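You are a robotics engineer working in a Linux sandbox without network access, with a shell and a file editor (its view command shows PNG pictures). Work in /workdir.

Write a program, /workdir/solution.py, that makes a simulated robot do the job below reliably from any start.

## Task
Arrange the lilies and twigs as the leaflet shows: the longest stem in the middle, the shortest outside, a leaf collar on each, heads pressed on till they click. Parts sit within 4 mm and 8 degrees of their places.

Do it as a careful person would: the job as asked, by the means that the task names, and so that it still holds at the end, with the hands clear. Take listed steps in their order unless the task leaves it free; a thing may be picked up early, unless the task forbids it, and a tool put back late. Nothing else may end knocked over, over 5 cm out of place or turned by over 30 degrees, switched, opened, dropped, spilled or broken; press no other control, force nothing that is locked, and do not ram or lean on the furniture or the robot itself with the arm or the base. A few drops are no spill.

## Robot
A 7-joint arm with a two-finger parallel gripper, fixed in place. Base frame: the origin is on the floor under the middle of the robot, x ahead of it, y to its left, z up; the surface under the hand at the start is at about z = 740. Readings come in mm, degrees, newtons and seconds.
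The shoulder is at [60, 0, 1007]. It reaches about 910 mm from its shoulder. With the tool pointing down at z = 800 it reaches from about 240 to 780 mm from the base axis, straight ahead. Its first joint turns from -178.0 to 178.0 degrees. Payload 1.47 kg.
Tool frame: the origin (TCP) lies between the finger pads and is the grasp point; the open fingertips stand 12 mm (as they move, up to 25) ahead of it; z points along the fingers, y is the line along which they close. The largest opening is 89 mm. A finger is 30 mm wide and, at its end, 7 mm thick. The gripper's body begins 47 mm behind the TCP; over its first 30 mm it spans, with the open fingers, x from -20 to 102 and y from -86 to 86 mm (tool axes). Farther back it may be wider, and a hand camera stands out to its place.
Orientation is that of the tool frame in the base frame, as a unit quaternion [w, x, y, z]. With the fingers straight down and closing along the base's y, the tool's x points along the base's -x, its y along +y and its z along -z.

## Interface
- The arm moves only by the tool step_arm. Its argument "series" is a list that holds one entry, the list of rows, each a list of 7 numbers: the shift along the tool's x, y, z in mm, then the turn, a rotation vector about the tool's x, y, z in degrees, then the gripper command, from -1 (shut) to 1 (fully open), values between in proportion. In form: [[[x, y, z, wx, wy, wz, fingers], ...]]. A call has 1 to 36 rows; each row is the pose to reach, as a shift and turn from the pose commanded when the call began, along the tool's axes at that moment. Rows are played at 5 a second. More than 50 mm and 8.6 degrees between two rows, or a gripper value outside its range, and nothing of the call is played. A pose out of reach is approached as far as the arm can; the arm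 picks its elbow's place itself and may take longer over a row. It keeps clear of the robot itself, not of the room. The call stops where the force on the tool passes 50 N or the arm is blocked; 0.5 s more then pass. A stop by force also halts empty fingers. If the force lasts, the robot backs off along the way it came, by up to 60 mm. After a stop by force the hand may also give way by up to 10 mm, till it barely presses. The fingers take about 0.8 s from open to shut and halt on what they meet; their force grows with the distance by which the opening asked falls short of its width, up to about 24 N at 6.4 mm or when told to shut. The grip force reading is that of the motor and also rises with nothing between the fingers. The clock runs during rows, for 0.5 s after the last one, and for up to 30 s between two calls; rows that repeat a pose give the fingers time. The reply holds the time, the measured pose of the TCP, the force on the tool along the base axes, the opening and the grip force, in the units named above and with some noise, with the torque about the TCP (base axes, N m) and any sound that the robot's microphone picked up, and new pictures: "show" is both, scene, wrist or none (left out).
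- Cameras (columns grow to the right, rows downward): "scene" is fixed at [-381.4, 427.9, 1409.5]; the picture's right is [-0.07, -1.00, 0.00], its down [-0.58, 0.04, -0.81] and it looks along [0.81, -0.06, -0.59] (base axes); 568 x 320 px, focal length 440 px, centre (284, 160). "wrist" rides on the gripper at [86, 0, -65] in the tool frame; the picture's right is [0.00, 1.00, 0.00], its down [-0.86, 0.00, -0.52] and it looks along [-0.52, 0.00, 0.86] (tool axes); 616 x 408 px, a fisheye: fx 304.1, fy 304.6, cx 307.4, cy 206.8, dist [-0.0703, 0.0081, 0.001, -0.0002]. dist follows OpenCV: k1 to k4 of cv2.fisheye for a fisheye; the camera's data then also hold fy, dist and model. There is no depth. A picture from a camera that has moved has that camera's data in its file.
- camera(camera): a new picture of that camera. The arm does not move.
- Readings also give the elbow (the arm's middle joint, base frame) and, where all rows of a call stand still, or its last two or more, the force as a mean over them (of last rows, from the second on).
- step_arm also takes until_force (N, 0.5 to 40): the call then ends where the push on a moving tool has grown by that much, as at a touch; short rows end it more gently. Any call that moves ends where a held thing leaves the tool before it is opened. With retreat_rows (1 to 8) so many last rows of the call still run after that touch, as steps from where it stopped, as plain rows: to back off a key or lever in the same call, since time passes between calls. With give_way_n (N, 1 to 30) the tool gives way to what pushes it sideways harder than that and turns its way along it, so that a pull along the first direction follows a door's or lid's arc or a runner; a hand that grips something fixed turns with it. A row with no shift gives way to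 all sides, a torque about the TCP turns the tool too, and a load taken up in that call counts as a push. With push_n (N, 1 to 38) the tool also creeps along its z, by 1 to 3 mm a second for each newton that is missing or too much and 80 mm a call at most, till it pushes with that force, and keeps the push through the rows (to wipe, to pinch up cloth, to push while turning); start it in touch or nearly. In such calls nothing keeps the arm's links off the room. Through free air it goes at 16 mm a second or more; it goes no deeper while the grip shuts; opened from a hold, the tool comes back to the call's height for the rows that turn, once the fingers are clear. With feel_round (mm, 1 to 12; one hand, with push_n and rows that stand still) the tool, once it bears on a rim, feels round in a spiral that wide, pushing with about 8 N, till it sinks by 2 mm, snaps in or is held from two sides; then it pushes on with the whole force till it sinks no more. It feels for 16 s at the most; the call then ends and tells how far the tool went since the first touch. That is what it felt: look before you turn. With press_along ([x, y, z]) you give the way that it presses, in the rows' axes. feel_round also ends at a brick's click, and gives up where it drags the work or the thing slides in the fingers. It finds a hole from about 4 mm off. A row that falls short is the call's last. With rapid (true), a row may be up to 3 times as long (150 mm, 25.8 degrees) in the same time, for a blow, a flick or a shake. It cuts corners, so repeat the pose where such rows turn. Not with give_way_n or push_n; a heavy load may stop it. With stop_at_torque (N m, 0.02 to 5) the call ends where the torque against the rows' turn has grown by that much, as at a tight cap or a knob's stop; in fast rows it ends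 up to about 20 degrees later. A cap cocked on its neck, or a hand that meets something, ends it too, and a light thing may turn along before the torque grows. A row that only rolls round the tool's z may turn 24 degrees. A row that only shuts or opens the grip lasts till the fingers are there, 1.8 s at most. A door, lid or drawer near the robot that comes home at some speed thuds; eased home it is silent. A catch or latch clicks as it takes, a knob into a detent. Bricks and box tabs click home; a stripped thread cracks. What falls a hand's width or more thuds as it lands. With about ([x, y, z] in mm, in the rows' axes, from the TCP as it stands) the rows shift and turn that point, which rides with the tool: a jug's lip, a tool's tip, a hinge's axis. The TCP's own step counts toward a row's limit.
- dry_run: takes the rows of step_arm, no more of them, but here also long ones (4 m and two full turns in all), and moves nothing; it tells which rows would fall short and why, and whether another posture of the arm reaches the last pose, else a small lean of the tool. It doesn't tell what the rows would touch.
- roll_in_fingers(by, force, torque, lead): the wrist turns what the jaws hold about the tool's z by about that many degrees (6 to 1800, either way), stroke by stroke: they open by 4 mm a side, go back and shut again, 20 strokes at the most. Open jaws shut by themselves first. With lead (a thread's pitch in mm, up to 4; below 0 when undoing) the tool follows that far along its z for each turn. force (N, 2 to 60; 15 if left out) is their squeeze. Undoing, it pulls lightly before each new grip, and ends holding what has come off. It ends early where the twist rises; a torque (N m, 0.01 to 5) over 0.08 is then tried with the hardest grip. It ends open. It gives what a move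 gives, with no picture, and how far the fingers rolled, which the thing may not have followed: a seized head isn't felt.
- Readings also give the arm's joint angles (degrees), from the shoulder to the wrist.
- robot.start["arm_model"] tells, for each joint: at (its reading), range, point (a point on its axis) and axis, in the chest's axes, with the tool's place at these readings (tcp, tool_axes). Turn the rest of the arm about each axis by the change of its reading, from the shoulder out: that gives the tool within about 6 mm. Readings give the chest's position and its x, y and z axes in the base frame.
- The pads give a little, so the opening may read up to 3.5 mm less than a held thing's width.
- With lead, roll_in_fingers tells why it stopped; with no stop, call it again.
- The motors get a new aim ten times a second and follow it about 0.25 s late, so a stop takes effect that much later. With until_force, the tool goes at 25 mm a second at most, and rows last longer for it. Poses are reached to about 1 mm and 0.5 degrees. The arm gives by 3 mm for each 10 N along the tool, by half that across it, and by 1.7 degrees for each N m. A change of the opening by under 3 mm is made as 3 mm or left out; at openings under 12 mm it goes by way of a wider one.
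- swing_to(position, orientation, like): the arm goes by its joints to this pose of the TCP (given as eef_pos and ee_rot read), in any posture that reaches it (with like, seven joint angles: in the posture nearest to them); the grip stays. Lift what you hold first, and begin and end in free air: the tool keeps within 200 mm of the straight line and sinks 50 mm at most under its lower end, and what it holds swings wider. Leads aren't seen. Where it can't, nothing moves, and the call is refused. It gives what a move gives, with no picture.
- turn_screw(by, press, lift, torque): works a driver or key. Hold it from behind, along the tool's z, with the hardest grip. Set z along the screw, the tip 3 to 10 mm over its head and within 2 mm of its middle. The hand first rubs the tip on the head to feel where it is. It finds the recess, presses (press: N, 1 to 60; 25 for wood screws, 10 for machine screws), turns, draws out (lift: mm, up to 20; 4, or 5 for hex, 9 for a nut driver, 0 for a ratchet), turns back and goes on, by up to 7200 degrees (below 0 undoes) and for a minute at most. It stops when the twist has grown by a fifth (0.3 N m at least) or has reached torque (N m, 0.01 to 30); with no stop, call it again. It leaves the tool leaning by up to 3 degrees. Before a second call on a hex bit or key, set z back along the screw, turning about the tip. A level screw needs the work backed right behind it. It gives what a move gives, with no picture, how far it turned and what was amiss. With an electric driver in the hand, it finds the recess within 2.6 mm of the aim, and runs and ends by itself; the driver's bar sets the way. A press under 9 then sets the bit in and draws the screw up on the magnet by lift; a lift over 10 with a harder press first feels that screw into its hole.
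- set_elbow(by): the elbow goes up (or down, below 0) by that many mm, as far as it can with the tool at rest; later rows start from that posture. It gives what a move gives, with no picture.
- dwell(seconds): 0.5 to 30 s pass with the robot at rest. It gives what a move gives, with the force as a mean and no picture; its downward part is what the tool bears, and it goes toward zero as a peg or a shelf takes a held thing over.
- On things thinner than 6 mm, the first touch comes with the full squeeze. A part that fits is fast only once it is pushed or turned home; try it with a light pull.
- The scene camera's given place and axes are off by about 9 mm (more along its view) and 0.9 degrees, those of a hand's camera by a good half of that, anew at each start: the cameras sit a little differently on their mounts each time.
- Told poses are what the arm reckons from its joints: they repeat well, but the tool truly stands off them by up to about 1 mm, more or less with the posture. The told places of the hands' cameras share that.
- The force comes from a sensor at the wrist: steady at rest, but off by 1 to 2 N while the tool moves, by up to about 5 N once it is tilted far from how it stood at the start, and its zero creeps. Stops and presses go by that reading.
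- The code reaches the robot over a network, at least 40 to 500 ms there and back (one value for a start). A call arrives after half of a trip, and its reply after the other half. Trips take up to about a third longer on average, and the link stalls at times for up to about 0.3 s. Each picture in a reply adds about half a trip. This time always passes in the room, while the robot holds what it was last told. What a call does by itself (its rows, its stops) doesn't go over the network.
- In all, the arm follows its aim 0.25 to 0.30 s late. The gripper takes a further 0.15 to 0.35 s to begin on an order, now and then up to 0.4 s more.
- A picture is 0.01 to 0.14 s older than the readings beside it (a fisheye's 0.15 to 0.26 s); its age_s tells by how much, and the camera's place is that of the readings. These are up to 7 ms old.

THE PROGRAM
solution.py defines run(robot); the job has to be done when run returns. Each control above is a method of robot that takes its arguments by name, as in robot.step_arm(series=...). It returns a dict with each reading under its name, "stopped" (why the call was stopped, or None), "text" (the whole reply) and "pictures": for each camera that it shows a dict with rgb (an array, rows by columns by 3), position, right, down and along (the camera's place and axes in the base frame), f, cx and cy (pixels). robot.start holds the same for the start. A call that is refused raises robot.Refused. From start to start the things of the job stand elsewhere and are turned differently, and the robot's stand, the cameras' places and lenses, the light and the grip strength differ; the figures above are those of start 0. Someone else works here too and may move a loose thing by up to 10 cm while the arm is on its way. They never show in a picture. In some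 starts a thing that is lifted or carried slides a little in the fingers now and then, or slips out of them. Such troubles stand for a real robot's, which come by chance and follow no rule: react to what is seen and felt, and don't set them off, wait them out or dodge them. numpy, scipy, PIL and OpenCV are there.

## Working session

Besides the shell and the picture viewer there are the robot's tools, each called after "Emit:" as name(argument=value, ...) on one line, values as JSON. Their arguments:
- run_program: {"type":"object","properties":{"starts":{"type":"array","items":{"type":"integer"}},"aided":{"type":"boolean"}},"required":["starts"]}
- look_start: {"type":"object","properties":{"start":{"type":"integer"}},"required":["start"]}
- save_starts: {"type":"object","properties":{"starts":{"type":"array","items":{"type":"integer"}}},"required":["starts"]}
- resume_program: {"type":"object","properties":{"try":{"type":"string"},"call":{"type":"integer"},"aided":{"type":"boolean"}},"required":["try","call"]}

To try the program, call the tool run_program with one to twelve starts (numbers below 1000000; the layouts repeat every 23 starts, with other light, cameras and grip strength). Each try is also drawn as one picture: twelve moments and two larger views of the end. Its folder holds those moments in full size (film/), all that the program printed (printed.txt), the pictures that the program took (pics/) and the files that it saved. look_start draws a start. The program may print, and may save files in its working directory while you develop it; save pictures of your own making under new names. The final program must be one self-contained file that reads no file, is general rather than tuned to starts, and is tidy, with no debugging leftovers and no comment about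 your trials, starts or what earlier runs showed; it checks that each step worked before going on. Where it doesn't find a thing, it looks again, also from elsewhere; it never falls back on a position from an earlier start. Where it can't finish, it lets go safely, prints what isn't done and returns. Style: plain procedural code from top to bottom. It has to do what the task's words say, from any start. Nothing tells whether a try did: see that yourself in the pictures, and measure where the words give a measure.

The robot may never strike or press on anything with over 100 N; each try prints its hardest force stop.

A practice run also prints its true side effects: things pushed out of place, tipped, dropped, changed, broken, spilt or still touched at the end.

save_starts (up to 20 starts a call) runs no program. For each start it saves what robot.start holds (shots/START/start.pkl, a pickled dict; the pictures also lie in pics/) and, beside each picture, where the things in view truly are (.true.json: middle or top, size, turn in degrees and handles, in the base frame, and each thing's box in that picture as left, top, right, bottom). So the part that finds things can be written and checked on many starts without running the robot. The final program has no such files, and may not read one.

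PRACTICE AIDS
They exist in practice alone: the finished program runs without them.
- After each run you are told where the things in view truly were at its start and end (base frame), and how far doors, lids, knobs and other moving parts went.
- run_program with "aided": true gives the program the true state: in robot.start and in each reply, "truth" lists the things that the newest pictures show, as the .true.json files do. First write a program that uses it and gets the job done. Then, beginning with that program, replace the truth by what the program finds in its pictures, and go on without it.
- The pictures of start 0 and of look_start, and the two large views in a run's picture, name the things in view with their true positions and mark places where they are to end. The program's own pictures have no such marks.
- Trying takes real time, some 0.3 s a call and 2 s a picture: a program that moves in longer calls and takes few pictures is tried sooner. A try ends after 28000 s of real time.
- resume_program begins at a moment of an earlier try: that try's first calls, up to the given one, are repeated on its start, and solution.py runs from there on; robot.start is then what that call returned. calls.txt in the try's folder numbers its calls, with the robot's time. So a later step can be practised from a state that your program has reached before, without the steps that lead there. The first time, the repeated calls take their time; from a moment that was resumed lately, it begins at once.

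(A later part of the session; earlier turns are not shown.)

```bash
cd /workdir && cat src/p7.py | sed -n 1,420p
```

```text
# ---------------------------------------------------------------- taking a part

# How unsure a part's seat in the fingers is, when it is snug and when it has slid.
IN_HAND_SPREADS = {"twig": ((0.8, 0.5, 0.7, 1.5, 0.5, 5), (1, 0.7, 3, 2, 0.7, 8)),
                   "stem": ((0.7, 0.3, 0.7, 0.4, 0.7, 0), (2, 0.4, 5, 0.7, 3, 0)),
                   "collar": ((0.8, 0.3, 0.5, 0.7, 1.2, 2), (4, 0.5, 3, 4, 10, 8)),
                   "head": ((1, 0.5, 1, 1.5, 2, 0.7), (4, 0.7, 4, 3, 10, 2))}


def see_part(part, views, spread):
    """Measures a loose part afresh; one that fits badly may have been turned over or aside."""
    others = all_but(part)
    clear = unconfused(views, part)
    if match(shape_at(part.kind, part.pose), part.pose, clear)[1] < 0.5:
        clear = views
    pose, score = refit(part.kind, part.pose, clear, spread, 2 * spread)
    log_fit('part', part.kind, part.pose, pose, score, clear)  #D
    if score < max(GOOD_MATCH[part.kind] + 0.15, SURE_MATCH[part.kind]) and part.step is None:
        known, S.parts = S.parts, others[:]
        find_parts(views, middle_of(part), 50)
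        for found in S.parts[len(others):]:
            near = norm(middle_of(found) - middle_of(part)) < 45
            if found.kind == part.kind and near and found.score > score + 0.08:
                pose, score = found.pose, found.score
                log_fit('anew', part.kind, part.pose, pose, score, clear)  #D
        S.parts = known
    latest, seen = match(shape_at(part.kind, pose), pose, clear[-1:])
    if score < FAIR_MATCH or seen > 0.25 and latest < POOR_MATCH:
        lose(part)
        raise Trouble(f"the {NAMES[part.kind]} is not where it was")
    part.pose = pose


def approach(part, grasp, places):
    """Brings the open fingers near the part, looking at it on the way; gives the grasp to use."""
    if not 15 < S.order < 35:
        ready_fingers(25)
    views, from_sides = [], []
    if part.kind in RODS and part.pose[2, 2] < cos(12):
        from_sides = look_around(middle_of(part), 280, (-50, 50), tilt=35)
    for attempt in range(4):
        travel(grasp.tool @ shift(z=-70), grasp.joints, grasp.tool)
        if views:
            set_fingers(grasp.opening)
            views = views[:2] + [look(grasp.tool @ shift(z=-42))]
            see_part(part, from_sides + views, 1)
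        else:
            views = look_twice(grasp.tool @ shift(z=-70))
            check_fixtures(views)
            review(views, middle_of(part))
            if part not in S.parts:
                raise Trouble(f"the {NAMES[part.kind]} has been moved")
            see_part(part, from_sides + views, 3)
        before, grasp = grasp, plan_grasp(part, places, grasp)
        if grasp is None:
            raise Trouble(f"the {NAMES[part.kind]} cannot be taken as it lies")
        distance, angle = apart(before.tool, grasp.tool)
        if len(views) == 3 and distance < 8 and angle < 12 and grasp.width == before.width:
            return grasp
        if angle > 60 and attempt < 2:
            views = []
    travel(grasp.tool @ shift(z=-70), grasp.joints, grasp.tool)
    set_fingers(grasp.opening)
    return grasp


def grip(part, grasp, places):
    """Closes the fingers on a part, with a grasp that lets it be put at one of the places."""
    part.failures += 1
    grasp = approach(part, grasp, places)
    part.tried.append(grasp.style)
    check_arm_room(grasp.tool)
    go(grasp.tool @ shift(z=-36))
    feel_toward(grasp.tool, 5)
    if apart(tool_pose(), grasp.tool)[0] > 4:
        raise Trouble(f"the fingers met something on their way to the {NAMES[part.kind]}")
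    set_fingers(0)
    log('gap', S.gap, grasp.width, vec6(inv(grasp.tool) @ tool_pose()))  #D
    under = over = min(2.5 + 0.08 * grasp.width, 4)
    if places.direct and part.kind not in RODS:
        under, over = (2.2, over) if part.kind in HEADS else (under, 1.3)
    by_any_petals = not places.direct and min(grasp.width, S.gap) > 46 and S.gap < 59
    if not (-under < S.gap - grasp.width < over or by_any_petals):
        set_fingers(grasp.opening)
        raise Trouble(f"the fingers did not close on the {NAMES[part.kind]} as planned")
    S.parts.remove(part)
    short = (inv(tool_pose()) @ grasp.tool)[:3, 3] * [1, 0, 1]
    S.load = Record(kind=part.kind, part=part, grasp=grasp, in_hand=pose_of(short) @ grasp.in_hand,
                    gap=S.gap, direct=places.direct, askew=False, failures=0, hover=None)


def take(part, grasp, places):
    """Grips a part and lifts it clear."""
    grip(part, grasp, places)
    way = part.pose[:3, 2] if part.pose[2, 2] > 0.9 else UP
    height = 75 if over_fixture("stand", part.pose[None, :3, 3])[0] else 55
    if not feel_toward(pose_of(height * way) @ tool_pose(), 8, 5):
        raise Trouble(f"the {NAMES[part.kind]} caught on something")


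def seen_from_hand(views):
    """The views in the tool's frame, with what may hide a rod in the fingers marked as unknown."""
    views = without(views, S.parts) if S.load.kind in RODS else views
    return [changed(view, told=S.camera) for view in views]


def see_load(views):
    """Measures how the part sits in the fingers; a rod that is seen end on cannot be measured.

    A head or a collar is told from its background by what the views have in common."""
    shape, before, pivot = SHAPES[S.load.kind], S.load.in_hand, S.load.grasp.pivot
    still = seen_from_hand(views)
    if S.load.kind not in RODS:
        still = [Record(lens=views[0].lens, told=S.camera, maps=np.min([v.maps for v in views], 0),
                        known=np.min([v.known for v in views], 0))]
    elif unit((inv(before @ pivot) @ S.camera)[:3, 3])[2] > cos(15):
        return
    snug, slid = IN_HAND_SPREADS[SORTS[S.load.kind]]
    poses = [fit(shape, before, still, snug, pivot=pivot, trust=0.004),
             fit(shape, fit(shape, before, still, slid, band=3, pivot=pivot, trust=0.004), still,
                 snug, pivot=pivot, trust=0.002)]
    scores = [match(shape, pose, still)[0] for pose in poses]
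    S.load.in_hand = poses[int(scores[1] > scores[0] + 0.05)]
    log_fit('load', S.load.kind, before, S.load.in_hand, scores, views)  #D


def see_foot(views):
    """Measures how a twig that is held near its top has turned in the fingers, by its foot.

    That lies where its even shade, followed down the shaft, first changes in most of the views."""
    before, pivot = S.load.in_hand, S.load.grasp.pivot
    if S.load.kind != "twig" or pivot[2, 3] < 120:
        return
    views = seen_from_hand(views)
    eye = eye_of(views[0])
    side = np.sign((inv(before @ pivot) @ eye)[0, 3])
    trials = before @ pivot @ turn(y=side * np.linspace(3, -5.5, 69)) @ inv(pivot)
    edge = apply(pivot, vectors(2.5 * side, [-1, 0, 1], -pivot[2, 3]))
    pixels = to_pixels(views[0].lens, apply(inv(eye) @ trials, edge))
    shades = np.array([(pixel_values(np.float32(view.lens["rgb"]), *pixels)
                        * pixel_values(view.known, *pixels)[..., None]).mean(1) for view in views])
    steps = norm(shades[:, 6:] - shades[:, :-6], axis=-1)
    steps = np.nansum(steps, 0) / np.maximum(np.isfinite(steps).sum(0), 2)
    peaks = find_peaks(steps, height=max(8, 0.22 * steps.max()))[0]
    if len(peaks):
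        S.load.in_hand = trials[peaks[0] + 3]
    log_fit('foot', 'twig', before, S.load.in_hand, (steps[peaks[0]] if len(peaks) else 0, *(S.load.in_hand - before)[:3, 3]), views)  #D


# ---------------------------------------------------------------- checking what is in place

def parts_in(socket):
    return [part for part in S.parts if part.step is not None and STEPS[part.step][1] == socket]


def is_upright(socket):
    return SOCKETS[socket][2, 2] > cos(1)


def see_stand(views):
    """Measures the stand afresh by its sockets, if enough of them show well.

    It is sought near its known place first, and farther off if it does not show there."""
    shape, before, needed = SHAPES["sockets"], S.fixtures["stand"], 0.115
    if match(shape, before, views)[1] * len(views) < 0.8:
        return
    scores = []  #D
    for spread in (0, 5, 14):
        pose = before
        if spread > 5:
            pose = fit(SHAPES["stand"], pose, views, (spread, spread, 0, 0, 0, 4), 10)
        if spread:
            pose = fit(shape, pose, views, (5, 5, 0, 0, 0, 1.5), 8, band=3)
        pose = fit(shape, pose, views, (1.2, 1.2, 0, 0, 0, 0.3), 10, trust=0.003)
        score, seen = match(shape, pose, views)
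        scores.append(score)  #D
        if score > needed + 0.003 * spread and seen * len(views) > 0.8:
            S.fixtures["stand"], needed = pose, score + 0.01
        if spread and needed > 0.16:
            break
    log_fit('stand', 'stand', before, S.fixtures["stand"], (*scores, seen * len(views)), views)  #D


def see_socket(socket, views):
    """Shifts the stand so that it fits best at this empty socket."""
    shape, before = SHAPES["socket"], S.fixtures["stand"] @ SOCKETS[socket]
    pose = fit(shape, before, views, (2.5, 2.5, 0, 0, 0, 0), 6, band=2.2)
    pose = fit(shape, pose, views, (0.8, 0.8, 0, 0, 0, 0), 8)
    score, seen = match(shape, pose, views)
    if score > 0.2 and seen > 0.3:
        S.fixtures["stand"] = shift(*(pose - before)[:2, 3]) @ S.fixtures["stand"]
    log('  socket', socket, (pose - before)[:3, 3], '%.2f %.2f' % (score, seen))  #D


def see_placed(part, views):
    """Measures a part that is in place, which may lean a little in its socket.

    A rod takes along what it carries. Gives how well the part shows, and whether enough of it
    is in view to judge by."""
    kind, socket, _ = STEPS[part.step]
    stand, before, views = S.fixtures["stand"], place_of(part), unconfused(views, part)
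    shape, hole = shape_at(kind, before), stand @ SOCKETS[socket]
    pivot = shift(z=SOCKET_DEPTH / 2 - (inv(place_of(stem_in(socket))) @ before)[2, 3])
    spread = (0.7, 0.7, 1, 1.8, 1.8, 0) if kind in RODS else (1, 1, 2, 1.2, 1.2, 5)
    pose = fit(shape, before, views, spread if kind not in HEADS else (*spread[:5], 0),
               pivot=pivot, trust=0.003)
    if kind in HEADS:
        spun = [fit(shape, pose @ turn(z=spin), views, spread, pivot=pivot, trust=0.001)
                for spin in (0, 20, -20)]
        pose = max([pose, *spun], key=lambda trial: match(shape, trial, views)[0]
                   - 0.002 * apart(pose, trial)[1] - 0.015 * (trial is not pose))
    lean = angle_between(pose[:3, 2], hole[:3, 2])
    if kind in RODS and lean > 4.5:
        pose = between(hole @ turn(z=bearing((inv(hole) @ pose)[:3, 0])), pose, [3 / lean])[0]
        pose = fit(shape, pose, views, (0.7, 0.7, 1, 0.8, 0.8, 0), pivot=pivot, trust=0.003)
    if kind == "collar" and match(shape, pose, views)[0] < GOOD_MATCH[kind]:
        spin, height = combinations(np.arange(0, 180, 10), np.arange(0, 40, 8))
        other = max(nominal_pose(part.step) @ shift(z=height) @ turn(z=spin),
                    key=lambda trial: np.prod(match(shape, trial, views)))
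        other = fit(shape, other, views, spread, pivot=pivot, trust=0.003)
        pose = other if match(shape, other, views)[0] > GOOD_MATCH[kind] else pose
    score, seen = match(shape, pose, views)
    in_view = seen * len(views) > 0.3
    if kind in RODS:
        pose = pose @ shift(z=-(inv(hole) @ pose)[2, 3])
    if score > FAIR_MATCH and in_view and angle_between(pose[:3, 2], hole[:3, 2]) < 7:
        carry(parts_in(socket) if kind in RODS else [part], inv(stand) @ pose @ inv(part.pose))
    log_fit('placed%d' % socket, kind, before, pose, (score, seen, *(misfit(part) if kind not in RODS else ())), views)  #D
    return score, in_view


def misfit(part):
    """How much too high a collar or a head sits, and how far it is turned off its direction."""
    error = inv(nominal_pose(part.step)) @ place_of(part)
    period = 180 if part.kind == "collar" else 60
    return error[2, 3], (bearing(error[:3, 0]) + period / 2) % period - period / 2


def is_askew(part):
    """Whether a collar or a head in place needs turning, or its lily leans in an upright socket.

    A little more is let pass for the collar of a finished lily, which is hard to reach."""
    if part.kind in RODS or part.step is None:
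        return False
    socket, (height, twist) = STEPS[part.step][1], misfit(part)
    finished = len(parts_in(socket)) > 2
    if part.kind == "collar":
        return height > 3.5 or abs(twist) > (5.5 if finished else 4.5)
    aside = norm(point_of(inv(SOCKETS[socket]) @ part.pose, z=SHAPES[part.kind].middle)[:2])
    return finished and (abs(twist) > 5 or is_upright(socket) and aside > 2.8)


def confirm(part, views):
    """Makes sure that a part is in its place, in doubt by looks from the sides; else it is lost."""
    score, in_view = see_placed(part, views)
    if score > FAIR_MATCH and in_view and not is_askew(part):
        return
    score, in_view = see_placed(part, look_around(middle_of(part), 230, (-45, 45), tilt=45))
    if score < 0.26 and in_view:
        for gone in parts_in(STEPS[part.step][1]) if part.kind in RODS else [part]:
            lose(gone)
        raise Trouble(f"a {NAMES[part.kind]} is not in its place")


def inspect():
    """Looks over the arrangement; a stem that carries something shows by that."""
    views = look_around(point_of(S.fixtures["stand"], z=120), 330, (-40, 40), tilt=35)
    check_fixtures(views)
    if S.alarmed:
        see_stand(views)
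    for part in [part for part in S.parts if part.step is not None]:
        if part.kind not in STEM_LENGTH or len(parts_in(STEPS[part.step][1])) == 1:
            confirm(part, views)
    S.alarmed = False


# ---------------------------------------------------------------- putting a part in place

# How far to aim toward the hand and across at first: thin things look nearer than they are.
FIRST_OFFSETS = {"twig": (-0.4, 0), "stem": (-0.6, 0), "collar": (-0.2, 0), "head": (-0.9, 0)}


def see_place(step, views, close=False):
    """Measures the socket or the stem that is to take the part in the fingers."""
    (kind, socket, _), views = STEPS[step], without_load(views)
    see_stand(views)
    if kind not in RODS:
        score, in_view = see_placed(stem_in(socket), views)
        if score < 0.26 and in_view:
            confirm(stem_in(socket), [])
            raise Trouble("the stem was hard to see")
    elif close:
        see_socket(socket, views)


def plan_for_load(places):
    plan = plan_put(S.load, S.load.grasp, S.load.in_hand, places)
    if plan is None:
        S.load.failures += 2
        raise Trouble(f"the {NAMES[S.load.kind]} cannot be put down as it is held")
    S.load.hover = plan.hover
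    return plan


def tool_over(plan, height=0.0):
    """The tool's pose that holds the part this far over its place."""
    return pose_of(height * plan.way) @ plan.pose @ inv(S.load.in_hand)


def height_over(plan):
    return (tool_pose()[:3, 3] - tool_over(plan)[:3, 3]) @ plan.way


def line_up(step):
    """Brings the part just over its place, looking at both on the way; gives the plan."""
    plan = plan_for_load(places_for(step))
    for _ in range(3):
        travel(plan.hover, plan.joints, tool_over(plan))
        views = look_twice(plan.hover)
        check_fixtures(views)
        see_load(views)
        see_place(step, views)
        before, plan = plan, plan_for_load(places_for(step))
        if apart(before.hover, plan.hover)[1] < 20:
            break
    travel(plan.hover, plan.joints, tool_over(plan))
    check_arm_room(tool_over(plan))
    relative = inv(nominal_pose(step)) @ plan.pose
    for _ in range(3):
        near = tool_over(plan, plan.entry + 15)
        views = views[:2] + look_twice(near, 20)
        see_load(views[2:])
        see_foot(views)
        see_place(step, views, close=True)
        plan.pose = nominal_pose(step) @ relative
        if apart(near, tool_over(plan, plan.entry + 15))[0] < 7:
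            break
    return plan


def engage(plan):
    """Lowers the part until it has gone in, trying a little aside whenever it meets the rim.

    The trials begin about where the last parts of its sort went in."""
    kind, aim, usual = S.load.kind, plan.pose, S.offsets[SORTS[S.load.kind]]
    across = unit(np.cross(plan.way, tool_pose()[:3, 1]))
    sideways = np.array([across, np.cross(plan.way, across)])
    inside = 8 if kind == "collar" else plan.entry - min(12, 0.45 * plan.entry)
    lattice = np.transpose(combinations(range(-2, 3), range(-2, 3))) @ [[1.6, 0], [0.8, 1.39]]
    lattice = sorted(lattice, key=lambda offset: norm(offset * [1, 1.3] + [0.1, 0]))
    for offset in lattice[:7 if kind in RODS and not S.load.failures else 13]:
        plan.pose = pose_of((usual + offset) @ sideways) @ aim
        go(tool_over(plan, plan.entry + 7))
        free = feel_toward(tool_over(plan, -6 if kind in HEADS else -2), 4.5, 2)
        log('engage', usual + offset, free, 'height %.1f of %.1f' % (height_over(plan), plan.entry), S.reading['force'])  #D
        beside = kind in HEADS and free and not S.clicked and height_over(plan) < -4
        if height_over(plan) < inside and not beside:
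            S.offsets[SORTS[kind]] = usual + 0.4 * offset
            return
        go(tool_over(plan, max(plan.entry, height_over(plan)) + 7), until_force=30)
        if beside:
            break
    raise Trouble(f"the {NAMES[kind]} does not go in")


def has_turned():
    """Whether the head in the fingers has turned there, which makes it narrower."""
    return S.gap < S.load.gap - 0.5


def press_home(plan):
    """Presses a head on, harder and harder until it clicks or slides in the fingers; eases off.

    One that has begun to turn in the fingers is not pressed."""
    aim = tool_pose()
    for depth in () if S.clicked or has_turned() else (10, 4, 4, 4):
        push, height = pose_of(-depth * plan.way), height_over(plan)
        free = feel_toward(push @ tool_pose(), 25, 0.5)
        aim = push @ aim if free else tool_pose()
        log('press', free, S.clicked, 'height %.1f' % height_over(plan), S.reading['force'])  #D
        if S.clicked or height_over(plan) < min(-3, height - 0.8 * depth):
            break
    play(inv(aim) @ tool_pose(), 5)
    if not S.clicked:
        S.load.direct = False
        go(tool_over(plan, plan.entry + 25), until_force=30)
        raise Trouble("the head did not click")


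def stand_upright(socket, head):
    """Stands a lily straight if its socket is upright; its head is in the fingers, at this pose."""
    if not is_upright(socket):
        return
    stem = stem_in(socket)
    pivot = point_of(S.fixtures["stand"] @ SOCKETS[socket], z=SOCKET_DEPTH / 2)
    axis = unit(point_of(head, z=HEAD_HEIGHT) - pivot)
    raising = pose_of(pivot) @ turn(*np.degrees(np.cross(axis, UP))) @ pose_of(-pivot)
    log('upright', np.degrees(np.cross(axis, UP)))  #D
    feel_toward(raising @ tool_pose(), 5, 1.5)
    carry(parts_in(socket), SOCKETS[socket] @ turn(z=bearing(stem.pose[:3, 0])) @ inv(stem.pose))


def draw_away(end):
    """Draws the empty hand toward this pose, as far as the arm reaches with ease."""
    way = between(tool_pose(), end, np.linspace(0.5, 1, 6))
    feel_toward(way[np.nonzero(reach_left(way) > 6)[0].max(initial=0)], 6, 5)


def enter(part, pose, step):
    """Notes where a part has been left: loose at this pose, or in the place of this step."""
    if step is not None:
        spin = bearing((inv(nominal_pose(step)) @ pose)[:3, 0])
        pose = inv(S.fixtures["stand"]) @ nominal_pose(step) @ turn(z=spin)
    part.pose, part.step, part.failures = pose, step, 0
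    S.parts.append(part)


def let_go(plan, step=None):
```

```bash
cd /workdir && cat > solution.py <<'EOF'
import numpy as np
from PIL import Image
def run(robot):
    s=robot.start
    print(s['text'])
    for k,v in s.items():
        if k not in ('text','pictures','truth','arm_model'): print(k,v)
    for t in s.get('truth',[]) or []: print(t)
    r=robot.camera(camera='scene')
    for t in r.get('truth',[]) or []: print(t)
    r=robot.camera(camera='wrist')
    for t in r.get('truth',[]) or []: print(t)
EOF
```

```text
(no output)
```

Emit:
resume_program(try="049_start261", call=289, aided=true)

```text
start 261: the program ran to its end; ended at 829 s after 2 calls; force stops 1, the hardest at 50 N; side effects: lily leaves2 is still touched; picture: runs/050_start261/film.png
truly, at the start (base frame, mm): wooden flower stand middle [439.0, 297.0, 773.0], turned -142.0 degrees; short green stem middle [159.0, 422.0, 796.0], turned -40.0 degrees; green leaf collar middle [501.0, 80.0, 755.0], turned 53.0 degrees; medium green stem middle [198.0, 468.0, 808.0], turned -40.0 degrees; green leaf collar middle [549.0, 81.0, 747.0], turned 52.0 degrees; long green stem middle [244.0, 430.0, 821.0], turned -40.0 degrees; green leaf collar middle [721.0, -99.0, 767.0], turned -46.0 degrees; medium green stem middle [251.0, 345.0, 808.0], turned -40.0 degrees; green leaf collar middle [425.0, 40.0, 755.0], turned -44.0 degrees; short green stem middle [205.0, 384.0, 796.0], turned -40.0 degrees; green leaf collar middle [690.0, -24.0, 767.0], turned -134.0 degrees; brown willow twig middle [259.0, 516.0, 852.0], turned -40.0 degrees; brown willow twig middle [329.0, 458.0, 852.0], turned -40.0 degrees; brown willow twig middle [310.0, 577.0, 852.0], turned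 -40.0 degrees; brown willow twig middle [380.0, 519.0, 852.0], turned -40.0 degrees; white lily head middle [833.0, 40.0, 767.0], turned -43.0 degrees
truly, at the end (base frame, mm): wooden flower stand middle [440.0, 298.0, 773.0], turned -142.0 degrees; short green stem middle [535.0, 401.0, 827.0], turned -73.0 degrees; green leaf collar middle [501.0, 80.0, 755.0], turned 53.0 degrees; medium green stem middle [482.0, 360.0, 840.0], turned -76.0 degrees; green leaf collar middle [549.0, 81.0, 747.0], turned 52.0 degrees; long green stem middle [425.0, 316.0, 853.0], turned -76.0 degrees; green leaf collar middle [313.0, 229.0, 840.0], turned 162.0 degrees; medium green stem middle [369.0, 271.0, 840.0], turned -47.0 degrees; green leaf collar middle [425.0, 40.0, 755.0], turned -44.0 degrees; short green stem middle [316.0, 231.0, 827.0], turned -40.0 degrees; green leaf collar middle [537.0, 403.0, 840.0], turned -85.0 degrees; brown willow twig middle [375.0, 191.0, 882.0], turned -39.0 degrees; brown willow twig middle [437.0, 238.0, 883.0], turned -39.0 degrees; brown willow twig middle [499.0, 289.0, 883.0], turned -41.0 degrees; brown willow twig middle [559.0, 336.0, 882.0], turned -21.0 degrees; white lily head middle [833.0, 40.0, 767.0], turned -43.0 degrees
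988.0]}
{'name': 'white lily head', 'centre': [833.0, 40.0, 767.0], 'size': [56.0, 50.0, 63.0], 'yaw': -43.0, 'tilt': 74, 'foot_top_z': [734.0, 801.0]}
{'name': 'wooden flower stand', 'centre': [440.0, 298.0, 773.0], 'size': [330.0, 105.0, 67.0], 'yaw': -142.0, 'tilt': 0, 'foot_top_z': [740.0, 807.0]}
{'name': 'short green stem', 'centre': [535.0, 401.0, 827.0], 'size': [11.0, 11.0, 100.0], 'yaw': -73.0, 'tilt': 12, 'foot_top_z': [777.0, 877.0]}
{'name': 'green leaf collar', 'centre': [501.0, 80.0, 755.0], 'size': [84.0, 15.0, 31.0], 'yaw': 53.0, 'tilt': 0, 'foot_top_z': [740.0, 771.0]}
{'name': 'medium green stem', 'centre': [482.0, 360.0, 840.0], 'size': [11.0, 11.0, 125.0], 'yaw': -76.0, 'tilt': 7, 'foot_top_z': [777.0, 903.0]}
{'name': 'green leaf collar', 'centre': [549.0, 81.0, 747.0], 'size': [84.0, 15.0, 31.0], 'yaw': 52.0, 'tilt': 89, 'foot_top_z': [739.0, 755.0]}
{'name': 'long green stem', 'centre': [425.0, 316.0, 853.0], 'size': [11.0, 11.0, 150.0], 'yaw': -76.0, 'tilt': 0, 'foot_top_z': [778.0, 928.0]}
{'name': 'green leaf collar', 'centre': [313.0, 229.0, 840.0], 'size': [84.0, 15.0, 31.0], 'yaw': 162.0, 'tilt': 13, 'foot_top_z': [818.0, 861.0]}
{'name': 'medium green stem', 'centre': [369.0, 271.0, 840.0], 'size': [11.0, 11.0, 125.0], 'yaw': -47.0, 'tilt': 8, 'foot_top_z': [777.0, 903.0]}
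{'name': 'green leaf collar', 'centre': [425.0, 40.0, 755.0], 'size': [84.0, 15.0, 31.0], 'yaw': -44.0, 'tilt': 0, 'foot_top_z': [740.0, 771.0]}
{'name': 'short green stem', 'centre': [316.0, 231.0, 827.0], 'size': [11.0, 11.0, 100.0], 'yaw': -40.0, 'tilt': 13, 'foot_top_z': [776.0, 877.0]}
{'name': 'green leaf collar', 'centre': [537.0, 403.0, 840.0], 'size': [84.0, 15.0, 31.0], 'yaw': -85.0, 'tilt': 12, 'foot_top_z': [818.0, 862.0]}
{'name': 'brown willow twig', 'centre': [375.0, 191.0, 882.0], 'size': [18.0, 18.0, 213.0], 'yaw': -39.0, 'tilt': 13, 'foot_top_z': [775.0, 988.0]}
{'name': 'brown willow twig', 'centre': [437.0, 238.0, 883.0], 'size': [18.0, 18.0, 213.0], 'yaw': -39.0, 'tilt': 10, 'foot_top_z': [776.0, 990.0]}
{'name': 'brown willow twig', 'centre': [499.0, 289.0, 883.0], 'size': [18.0, 18.0, 213.0], 'yaw': -41.0, 'tilt': 10, 'foot_top_z': [776.0, 990.0]}
{'name': 'brown willow twig', 'centre': [559.0, 336.0, 882.0], 'size': [18.0, 18.0, 213.0], 'yaw': -21.0, 'tilt': 13, 'foot_top_z': [776.0, 988.0]}
{'name': 'white lily head', 'centre': [833.0, 40.0, 767.0], 'size': [56.0, 50.0, 63.0], 'yaw': -43.0, 'tilt': 74, 'foot_top_z': [734.0, 801.0]}
```

```bash
cd /workdir && cp final_v15.py solution.py && sed -n 1,360p src/p5.py
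```

```text
# ---------------------------------------------------------------- moving

def tool_pose():
    w, x, y, z = S.reading["ee_rot"]
    return pose_of(S.reading["eef_pos"], Rotation.from_quat([x, y, z, w]).as_matrix())


def posture():
    return np.array(S.reading["joint angles"], float)


def note(reply):
    """Takes in the readings of a reply, and notices when the fingers have lost their hold.

    Where they do not shut fully after that, the part still hangs between them somehow."""
    S.reading, S.gap = reply, reply["finger_gap"]
    heard = " ".join(line for line in reply["text"].splitlines() if line.startswith("heard"))
    S.clicked |= "snap" in heard or "click" in heard
    S.alarmed |= "thud" in heard
    log_reply(reply)  #D
    if S.load and (S.gap < 0.7 * S.load.grasp.width - 2.5 or "left" in (reply["stopped"] or "")):
        load, S.load = S.load, None
        play(np.eye(4), rest=6)
        if S.gap > 1:
            load.grasp.width, load.direct, load.askew, S.load = S.gap, False, True, load
            raise Trouble(f"the {NAMES[load.kind]} slid in the fingers")
        S.last_seen.append((load.kind, tool_pose()[:3, 3]))
        raise Trouble(f"the {NAMES[load.kind]} slipped out of the fingers")


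def send(steps, **options):
    """Plays these steps, each a pose in the frame of the tool as it stands."""
    rows = np.column_stack([steps[:, :3, 3], rotation_vector(steps),
                            np.full(len(steps), 2 * S.order / FULL_GAP - 1)])
    note(S.robot.step_arm(series=[rows.tolist()], **options))


def play(step, pace=30, rest=0, **options):
    """Moves straight on by this step, pace mm in each row, then rests for some rows."""
    distance, angle = apart(np.eye(4), step)
    count = min(int(max(distance, 5 * angle) / pace) + 1, 36 - rest)
    send(between(np.eye(4), step, np.minimum(np.arange(1, count + rest + 1) / count, 1)), **options)


def check_arrival(goal):
    if S.reading["stopped"] or apart(tool_pose(), goal)[0] > 8:
        S.alarmed |= "force" in (S.reading["stopped"] or "")
        raise Trouble("the arm did not get where it was sent")


def go(goal, pace=30, rest=1, **options):
    """Goes straight to the goal through free air; gently where that leads close by something."""
    here = tool_pose()
    if apart(here, goal)[0] > 3 and clearance(line(here, goal)).min() < 18:
        options.setdefault("until_force", 10)
    play(inv(here) @ goal, pace, rest, **options)
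    check_arrival(goal)


def feel_toward(goal, force, pace=3):
    """Goes gently toward the goal; tells whether it got there without meeting anything."""
    play(inv(tool_pose()) @ goal, pace, until_force=force)
    return not S.reading["stopped"]


def set_fingers(gap):
    S.order = gap
    play(np.eye(4), rest=3)


def follow(poses, joints):
    """The postures that the arm takes up by itself along these poses, or None if it cannot."""
    postures = [joints]
    for pose in poses[::-5][::-1]:
        (after,), (reached,) = solve(pose[None], postures[-1], 8, margin=0)
        if not reached or np.abs(after - postures[-1]).max() > 35:
            return None
        postures.append(after)
    return np.array(postures)


def keeps_off_base(poses):
    radius = norm(poses[:, :2, 3], axis=1)
    return radius.min() > min(200, radius[0] - 4)


def straight_way(poses, joints, margin):
    """The posture at the end of a way that is free and within reach, or None."""
    free = keeps_off_base(poses) and clearance(poses).min() > margin
    postures = follow(poses, joints) if free else None
    if postures is None:
        return None
    distance = arm_distance(postures)
    return postures[-1] if distance.min() > min(distance[0] - 3, 8) else None


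def room_at(poses):
    """The margin to keep on short ways that begin or end at these poses."""
    return np.clip(clearance(np.array(poses)).min() - 1.5, 0.2, 5)


def edge_cost(pose):
    """The cost of carrying a part where it would fall off the table if it slipped."""
    wanted = 30 + 0.4 * (pose[2, 3] - S.table)
    return 5 * max(0, wanted - depth_in(S.outline, pose[:3, 3])) if S.load else 0


def exits_after(back, slants, pose, joints):
    """Ways out into free air that lead this far back along the tool, then up at these slants."""
    margin, corner, ways = room_at([pose]), pose @ shift(z=-back), []
    first = min(clearance(pose[None])[0] - 1.5, margin)
    start = straight_way(line(pose, corner), joints, first)
    for slant in slants if start is not None else ():
        here, reached = corner, start
        for rise in (0, 40, 90, 150, 220, 300):
            end, room = pose_of(rise * (UP + slant)) @ corner, margin if back + rise > 50 else first
            reached = straight_way(line(here, end), reached, room)
            if reached is None:
                break
            if (rise or not slant.any()) and clearance(end[None])[0] > 20:
                length = back + rise * (1 + norm(slant)) + edge_cost(end)
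                ways.append((length, [corner] * bool(back) + [end], reached))
            here = end
    return ways


def exits(pose, joints):
    """Ways from a pose out into free air: their lengths, corners and last postures."""
    angle = bearing(-pose[:3, 3]) + np.arange(0, 360, 45)
    slants = np.vstack([np.zeros(3), 0.7 * vectors(cos(angle), sin(angle), 0)])
    return ([way for back in (0, 50) for way in exits_after(back, slants[:2], pose, joints)]
            or [way for back in (0, 50, 110) for way in exits_after(back, slants, pose, joints)])


def ready_fingers(gap):
    """Sets the empty fingers to this opening, after going where they have room for that."""
    def has_room(pose):
        return min(clearance(pose[None], trial)[0] for trial in np.linspace(S.gap, gap, 5)) > 5

    if not has_room(tool_pose()):
        ways = [way for way in exits(tool_pose(), posture()) if has_room(way[1][-1])]
        go_by(min(ways, key=lambda way: way[0], default=(0, []))[1])
    before = S.order
    set_fingers(gap)
    if S.gap > gap + 4:
        set_fingers(before)
        raise Trouble("there was something between the fingers")


def swing_is_free(start, end, arm_margin):
    joints = np.linspace(start, end, int(np.abs(end - start).max() / 2.5) + 2)
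    for samples in (joints[::6], joints):
        tools = forward(samples)[0]
        if (not keeps_off_base(tools) or clearance(tools).min() < 15
                or arm_distance(samples).min() < arm_margin):
            return False
    return True


def arc_between(start, end):
    """The way of the tool when the joints turn evenly between two postures."""
    return forward(np.linspace(start, end, int(2 * np.abs(end - start).max()) + 2))[0]


def swing(arc):
    """Leads the tool along an arc."""
    distance, angle = apart(arc[:-1], arc[1:])
    rows = np.cumsum(np.maximum(distance / 32, angle / 5.5)).astype(int)
    arc = arc[1:][np.diff(rows, append=-1) != 0]
    for piece in np.array_split(arc, len(arc) // 25 + 1):
        send(inv(tool_pose()) @ piece)
        check_arrival(piece[-1])


def go_by(corners):
    for pose in corners:
        if apart(tool_pose(), pose)[0] > 2:
            go(pose, rest=0)


def arm_room(joints, way):
    """The least distance of the arm from everything, along a way that begins in this posture."""
    postures = follow(way, joints)
    return -np.inf if postures is None else arm_distance(postures).min()


def will_do(joints, planned, onward):
    """Whether a posture leaves the arm about as much room on the way onward as the planned one."""
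    return arm_room(joints, onward) >= min(arm_room(planned, onward) - 4, 12)


def swing_by_joints(end):
    """Turns the joints evenly to this posture, in stages; tells whether the robot would.

    High over the table, a stage that the robot refuses is left out."""
    stages = np.linspace(posture(), end, int(np.abs(end - posture()).max() / 40) + 2)[1:]
    tools = forward(stages)[0]
    log('untwist', posture(), end)  #D
    for stage, tool in zip(stages, tools):
        x, y, z, w = Rotation.from_matrix(tool[:3, :3]).as_quat().tolist()
        try:
            note(S.robot.swing_to(position=tool[:3, 3].tolist(), orientation=[w, x, y, z],
                                  like=stage.tolist()))
            check_arrival(tool)
        except S.robot.Refused:
            log('  refused', posture(), stage, __import__('sys').exc_info()[1])  #D
            if min(tool_pose()[2, 3], *tools[:, 2, 3]) < S.table + 330:
                break
    return apart(tool_pose(), tools[-1])[0] < 8


def free_swing(ways_in):
    """The shortest pair of a way out from here and one of the ways in that a free swing joins,
    and the margin that the arm keeps in it; or None."""
    ways_out = exits(tool_pose(), posture())
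    if not ways_out:
        return None
    margin = min(15, arm_distance(np.array([way[2] for way in ways_out])).max() - 3)
    pairs = sorted(product(ways_out, ways_in), key=lambda pair: pair[0][0] + pair[1][0])
    return next(((*pair, margin) for pair in pairs[:150]
                 if swing_is_free(pair[0][2], pair[1][2], margin)), None)


def route(goal, joints, onward):
    """Rises as little as is needed, swings over and comes down at the goal, if there is a way.

    Where the arm would not by itself take up a posture fit for the way onward, it is led to one.
    As it picks its own posture in rising, the swing is checked again before it begins."""
    ways_in = exits(goal, joints)
    for _ in range(3):
        found = free_swing(ways_in)
        if found is None:
            break
        (_, out, start), (_, back, end), margin = found
        go_by(out)
        arc, corners = arc_between(start, end), [*back[::-1], goal]
        postures = follow(np.vstack([arc[::4], *map(line, corners, corners[1:])]), posture())
        if (postures is not None and (np.abs(postures[:, [0, 2]]) < [104, 80]).all()
                and arm_distance(postures).min() >= min(margin, 5)
                and np.diff(strain(np.array([joints, postures[-1]]))) < 18
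                and will_do(postures[-1], joints, onward)):
            swing(arc)
        elif not swing_is_free(posture(), end, margin - 3):
            log('swing not free', start, posture())  #D
            continue
        elif not swing_by_joints(end):
            break
        go_by(corners[1:])
        return True
    return False


def travel(goal, joints, then=None):
    """Brings the tool to the goal in about this posture, clear of all that is known, and so that
    it can then go straight on to another pose; if need be by way of a pose high over the table."""
    here, onward = tool_pose(), line(goal, goal if then is None else then)
    distance, angle = apart(here, goal)
    if distance < 150 and angle < 45:
        there, margin = distance + angle < 2, room_at([here, goal])
        end = posture() if there else straight_way(line(here, goal), posture(), margin)
        if end is not None and will_do(end, joints, onward):
            return None if there else go(goal, rest=0)
    if route(goal, joints, onward):
        return None
    hubs = np.array([[joints[0], -14, joints[2], 87, 0, 106, joints[6]],
                     [bearing(goal[:3, 3]), -14, 0, 87, 0, 106, 0],
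                     [bearing(here[:3, 3]), -14, 0, 87, 0, 106, 0]])
    hubs[:, [0, 2]] = np.clip(hubs[:, [0, 2]], [-75, -30], [75, 30])
    if S.load:
        hubs = np.vstack([hubs + [0, 22, 0, -19, 0, -2, 0], hubs])
    for hub, pose in zip(hubs, forward(hubs)[0]) if exits(goal, joints) else ():
        log('hub', hub)  #D
        if route(pose, hub, pose[None]) and route(goal, joints, onward):
            return None
    S.setbacks += [goal, goal]
    raise Trouble("there is no free way to the next place")


def setback_cost(poses):
    """The cost of these poses of the tool for having led to trouble since the last success."""
    return sum(30 * ((distance < 40) & (angle < 25))
               for distance, angle in (apart(failed, poses) for failed in S.setbacks))


def check_arm_room(goal):
    if arm_room(posture(), line(tool_pose(), goal)) < -2:
        raise Trouble("the arm has no room to go on")


def back_away():
    """Draws the hand back from whatever it is near, and a blocked arm from the robot's body."""
    here = tool_pose()
    ends = [here @ shift(z=-45), shift(z=45) @ here, shift(z=30) @ here @ shift(z=-30)]
    if "body" in (S.reading["stopped"] or "") and abs(posture()[0]) > 90:
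        ends = turn(z=-5 * np.sign(posture()[0])) @ ends
    room = [clearance(line(here, end)[1:]).clip(None, 8).mean() for end in ends]
    feel_toward(ends[np.argmax(room)], 10, 5)


# ---------------------------------------------------------------- looking

def picture_at(pose):
    go(pose, rest=2, show="wrist")
    return S.reading["pictures"]["wrist"]


def look(pose):
    view = hand_view(picture_at(pose), S.gap)
    log_view(view)  #D
    return view


def look_twice(pose, base=32):
    """Two views from round a pose, well apart across the line of sight if there is room."""
    margin, sight, views = room_at([pose]), (pose @ S.camera)[:3, 2], []
    for x, y, back, rise in ((0, 1, 0, 0), (0, -1, 0, 0), (0, 1, 0, 1), (0, -1, 0, 1), (0, 1, 1, 0),
                             (0, -1, 1, 0), (0, 0, 0, 0), (-1, 0, 1, 0), (1, 0, 0, 0), (0, 0, 2, 0),
                             (0, 1, 0, 2), (0, -1, 0, 2), (0, 0, 0, 2), (0, 0, 0, 3), (0, 0, 3, 0)):
        trial = shift(z=30 * rise) @ pose @ shift(base * x, base * y, -30 * back)
        if views and norm(np.cross(trial[:3, 3] - views[0].tool[:3, 3], sight)) < 0.8 * base:
            continue
        ways = [line(tool_pose(), trial), np.vstack([line(tool_pose(), pose), line(pose, trial)])]
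        for k, way in enumerate(ways):
            if straight_way(np.vstack([way, line(trial, pose)]), posture(), margin) is not None:
                if k:
                    go(pose, rest=0)
                views.append(look(trial))
                break
        if len(views) == 2:
            return views
    return (views or [look(pose)]) + [look(pose)]


def facing(point, heading, tilt, distance):
    """The tool's poses from which the camera has the point in the middle of its picture."""
    sight = S.camera[:3, 3] + np.multiply.outer(distance, S.camera[:3, 2])
    return pose_of(point) @ hand_axes(heading, tilt) @ pose_of(-sight)


def visit(poses, costs):
    """Travels to the best of these poses that is free and within reach; None if there is none."""
    free = np.nonzero((clearance(poses) > 25) & (reach_left(poses) > 0)
                      & (norm(poses[:, :2, 3], axis=1) > 240))[0]
    free = free[np.argsort(costs[free])[:40]]
    if not len(free):
        return None
    joints, effort = best_postures(poses[free, None])
    for k in np.argsort(effort + costs[free])[:2]:
        if np.isfinite(effort[k]):
            try:
                travel(poses[free[k]], joints[k])
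                return poses[free[k]]
            except Trouble:
                if S.reading["stopped"]:
                    raise
    return None
```

```bash
cd /workdir && head -40 runs/050_start261/printed.txt | cut -c1-400; ls runs/050_start261/pics | tail
```

```text
t: 828.3
eef_pos: [307.1, 228.6, 851.9]
ee_rot: [-0.049, 0.14, 0.984, 0.098]
force: [0.2, -0.3, 4.0]
torque: [-0.08, -0.01, -0.03]
finger_gap: 15.0
grasp_force: 27.9
joint angles: [58.5, -18.6, -22.1, 157.3, 8.5, 36.2, -133.4]
elbow: [51.9, -51.0, 1300.0]
joints allow a turn about the tool's z of: [340.0, -90.0]
chest position: [0.1, -0.1, 1006.9]
chest axes: [[1.0, 0.0, 0.0], [0.0, 1.0, 0.0], [0.0, 0.0, 1.0]]
stops so far: 1, the hardest at 50 N
stopped None
t 828.3
eef_pos [307.1, 228.6, 851.9]
ee_rot [-0.049, 0.14, 0.984, 0.098]
force [0.2, -0.3, 4.0]
torque [-0.08, -0.01, -0.03]
finger_gap 15.0
grasp_force 27.9
joint angles [58.5, -18.6, -22.1, 157.3, 8.5, 36.2, -133.4]
elbow [51.9, -51.0, 1300.0]
joints allow a turn about the tool's z of [340.0, -90.0]
chest position [0.1, -0.1, 1006.9]
chest axes [[1.0, 0.0, 0.0], [0.0, 1.0, 0.0], [0.0, 0.0, 1.0]]
stops so far 1, the hardest at 50 N
{'name': 'wooden flower stand', 'centre': [440.0, 298.0, 773.0], 'size': [330.0, 105.0, 67.0], 'yaw': -142.0, 'tilt': 0, 'foot_top_z': [740.0, 807.0]}
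{'name': 'short green stem', 'centre': [535.0, 401.0, 827.0], 'size': [11.0, 11.0, 100.0], 'yaw': -73.0, 'tilt': 12, 'foot_top_z': [777.0, 877.0]}
{'name': 'green leaf collar', 'centre': [501.0, 80.0, 755.0], 'size': [84.0, 15.0, 31.0], 'yaw': 53.0, 'tilt': 0, 'foot_top_z': [740.0, 771.0]}
{'name': 'medium green stem', 'centre': [482.0, 360.0, 840.0], 'size': [11.0, 11.0, 125.0], 'yaw': -76.0, 'tilt': 7, 'foot_top_z': [777.0, 903.0]}
{'name': 'green leaf collar', 'centre': [549.0, 81.0, 747.0], 'size': [84.0, 15.0, 31.0], 'yaw': 52.0, 'tilt': 89, 'foot_top_z': [739.0, 755.0]}
{'name': 'long green stem', 'centre': [425.0, 316.0, 853.0], 'size': [11.0, 11.0, 150.0], 'yaw': -76.0, 'tilt': 0, 'foot_top_z': [778.0, 928.0]}
{'name': 'green leaf collar', 'centre': [313.0, 229.0, 840.0], 'size': [84.0, 15.0, 31.0], 'yaw': 162.0, 'tilt': 13, 'foot_top_z': [818.0, 861.0]}
{'name': 'medium green stem', 'centre': [369.0, 271.0, 840.0], 'size': [11.0, 11.0, 125.0], 'yaw': -47.0, 'tilt': 8, 'foot_top_z': [777.0, 903.0]}
{'name': 'green leaf collar', 'centre': [425.0, 40.0, 755.0], 'size': [84.0, 15.0, 31.0], 'yaw': -44.0, 'tilt': 0, 'foot_top_z': [740.0, 771.0]}
{'name': 'short green stem', 'centre': [316.0, 231.0, 827.0], 'size': [11.0, 11.0, 100.0], 'yaw': -40.0, 'tilt': 13, 'foot_top_z': [776.0, 877.0]}
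{'name': 'green leaf collar', 'centre': [537.0, 403.0, 840.0], 'size': [84.0, 15.0, 31.0], 'yaw': -85.0, 'tilt': 12, 'foot_top_z': [818.0, 862.0]}
{'name': 'brown willow twig', 'centre': [375.0, 191.0, 882.0], 'size': [18.0, 18.0, 213.0], 'yaw': -39.0, 'tilt': 13, 'foot_top_z': [775.0, 988.0]}
{'name': 'brown willow twig', 'centre': [437.0, 238.0, 883.0], 'size': [18.0, 18.0, 213.0], 'yaw': -39.0, 'tilt': 10, 'foot_top_z': [776.0, 990.0]}
338_scene.json
338_scene.png
339_wrist.json
339_wrist.png
```

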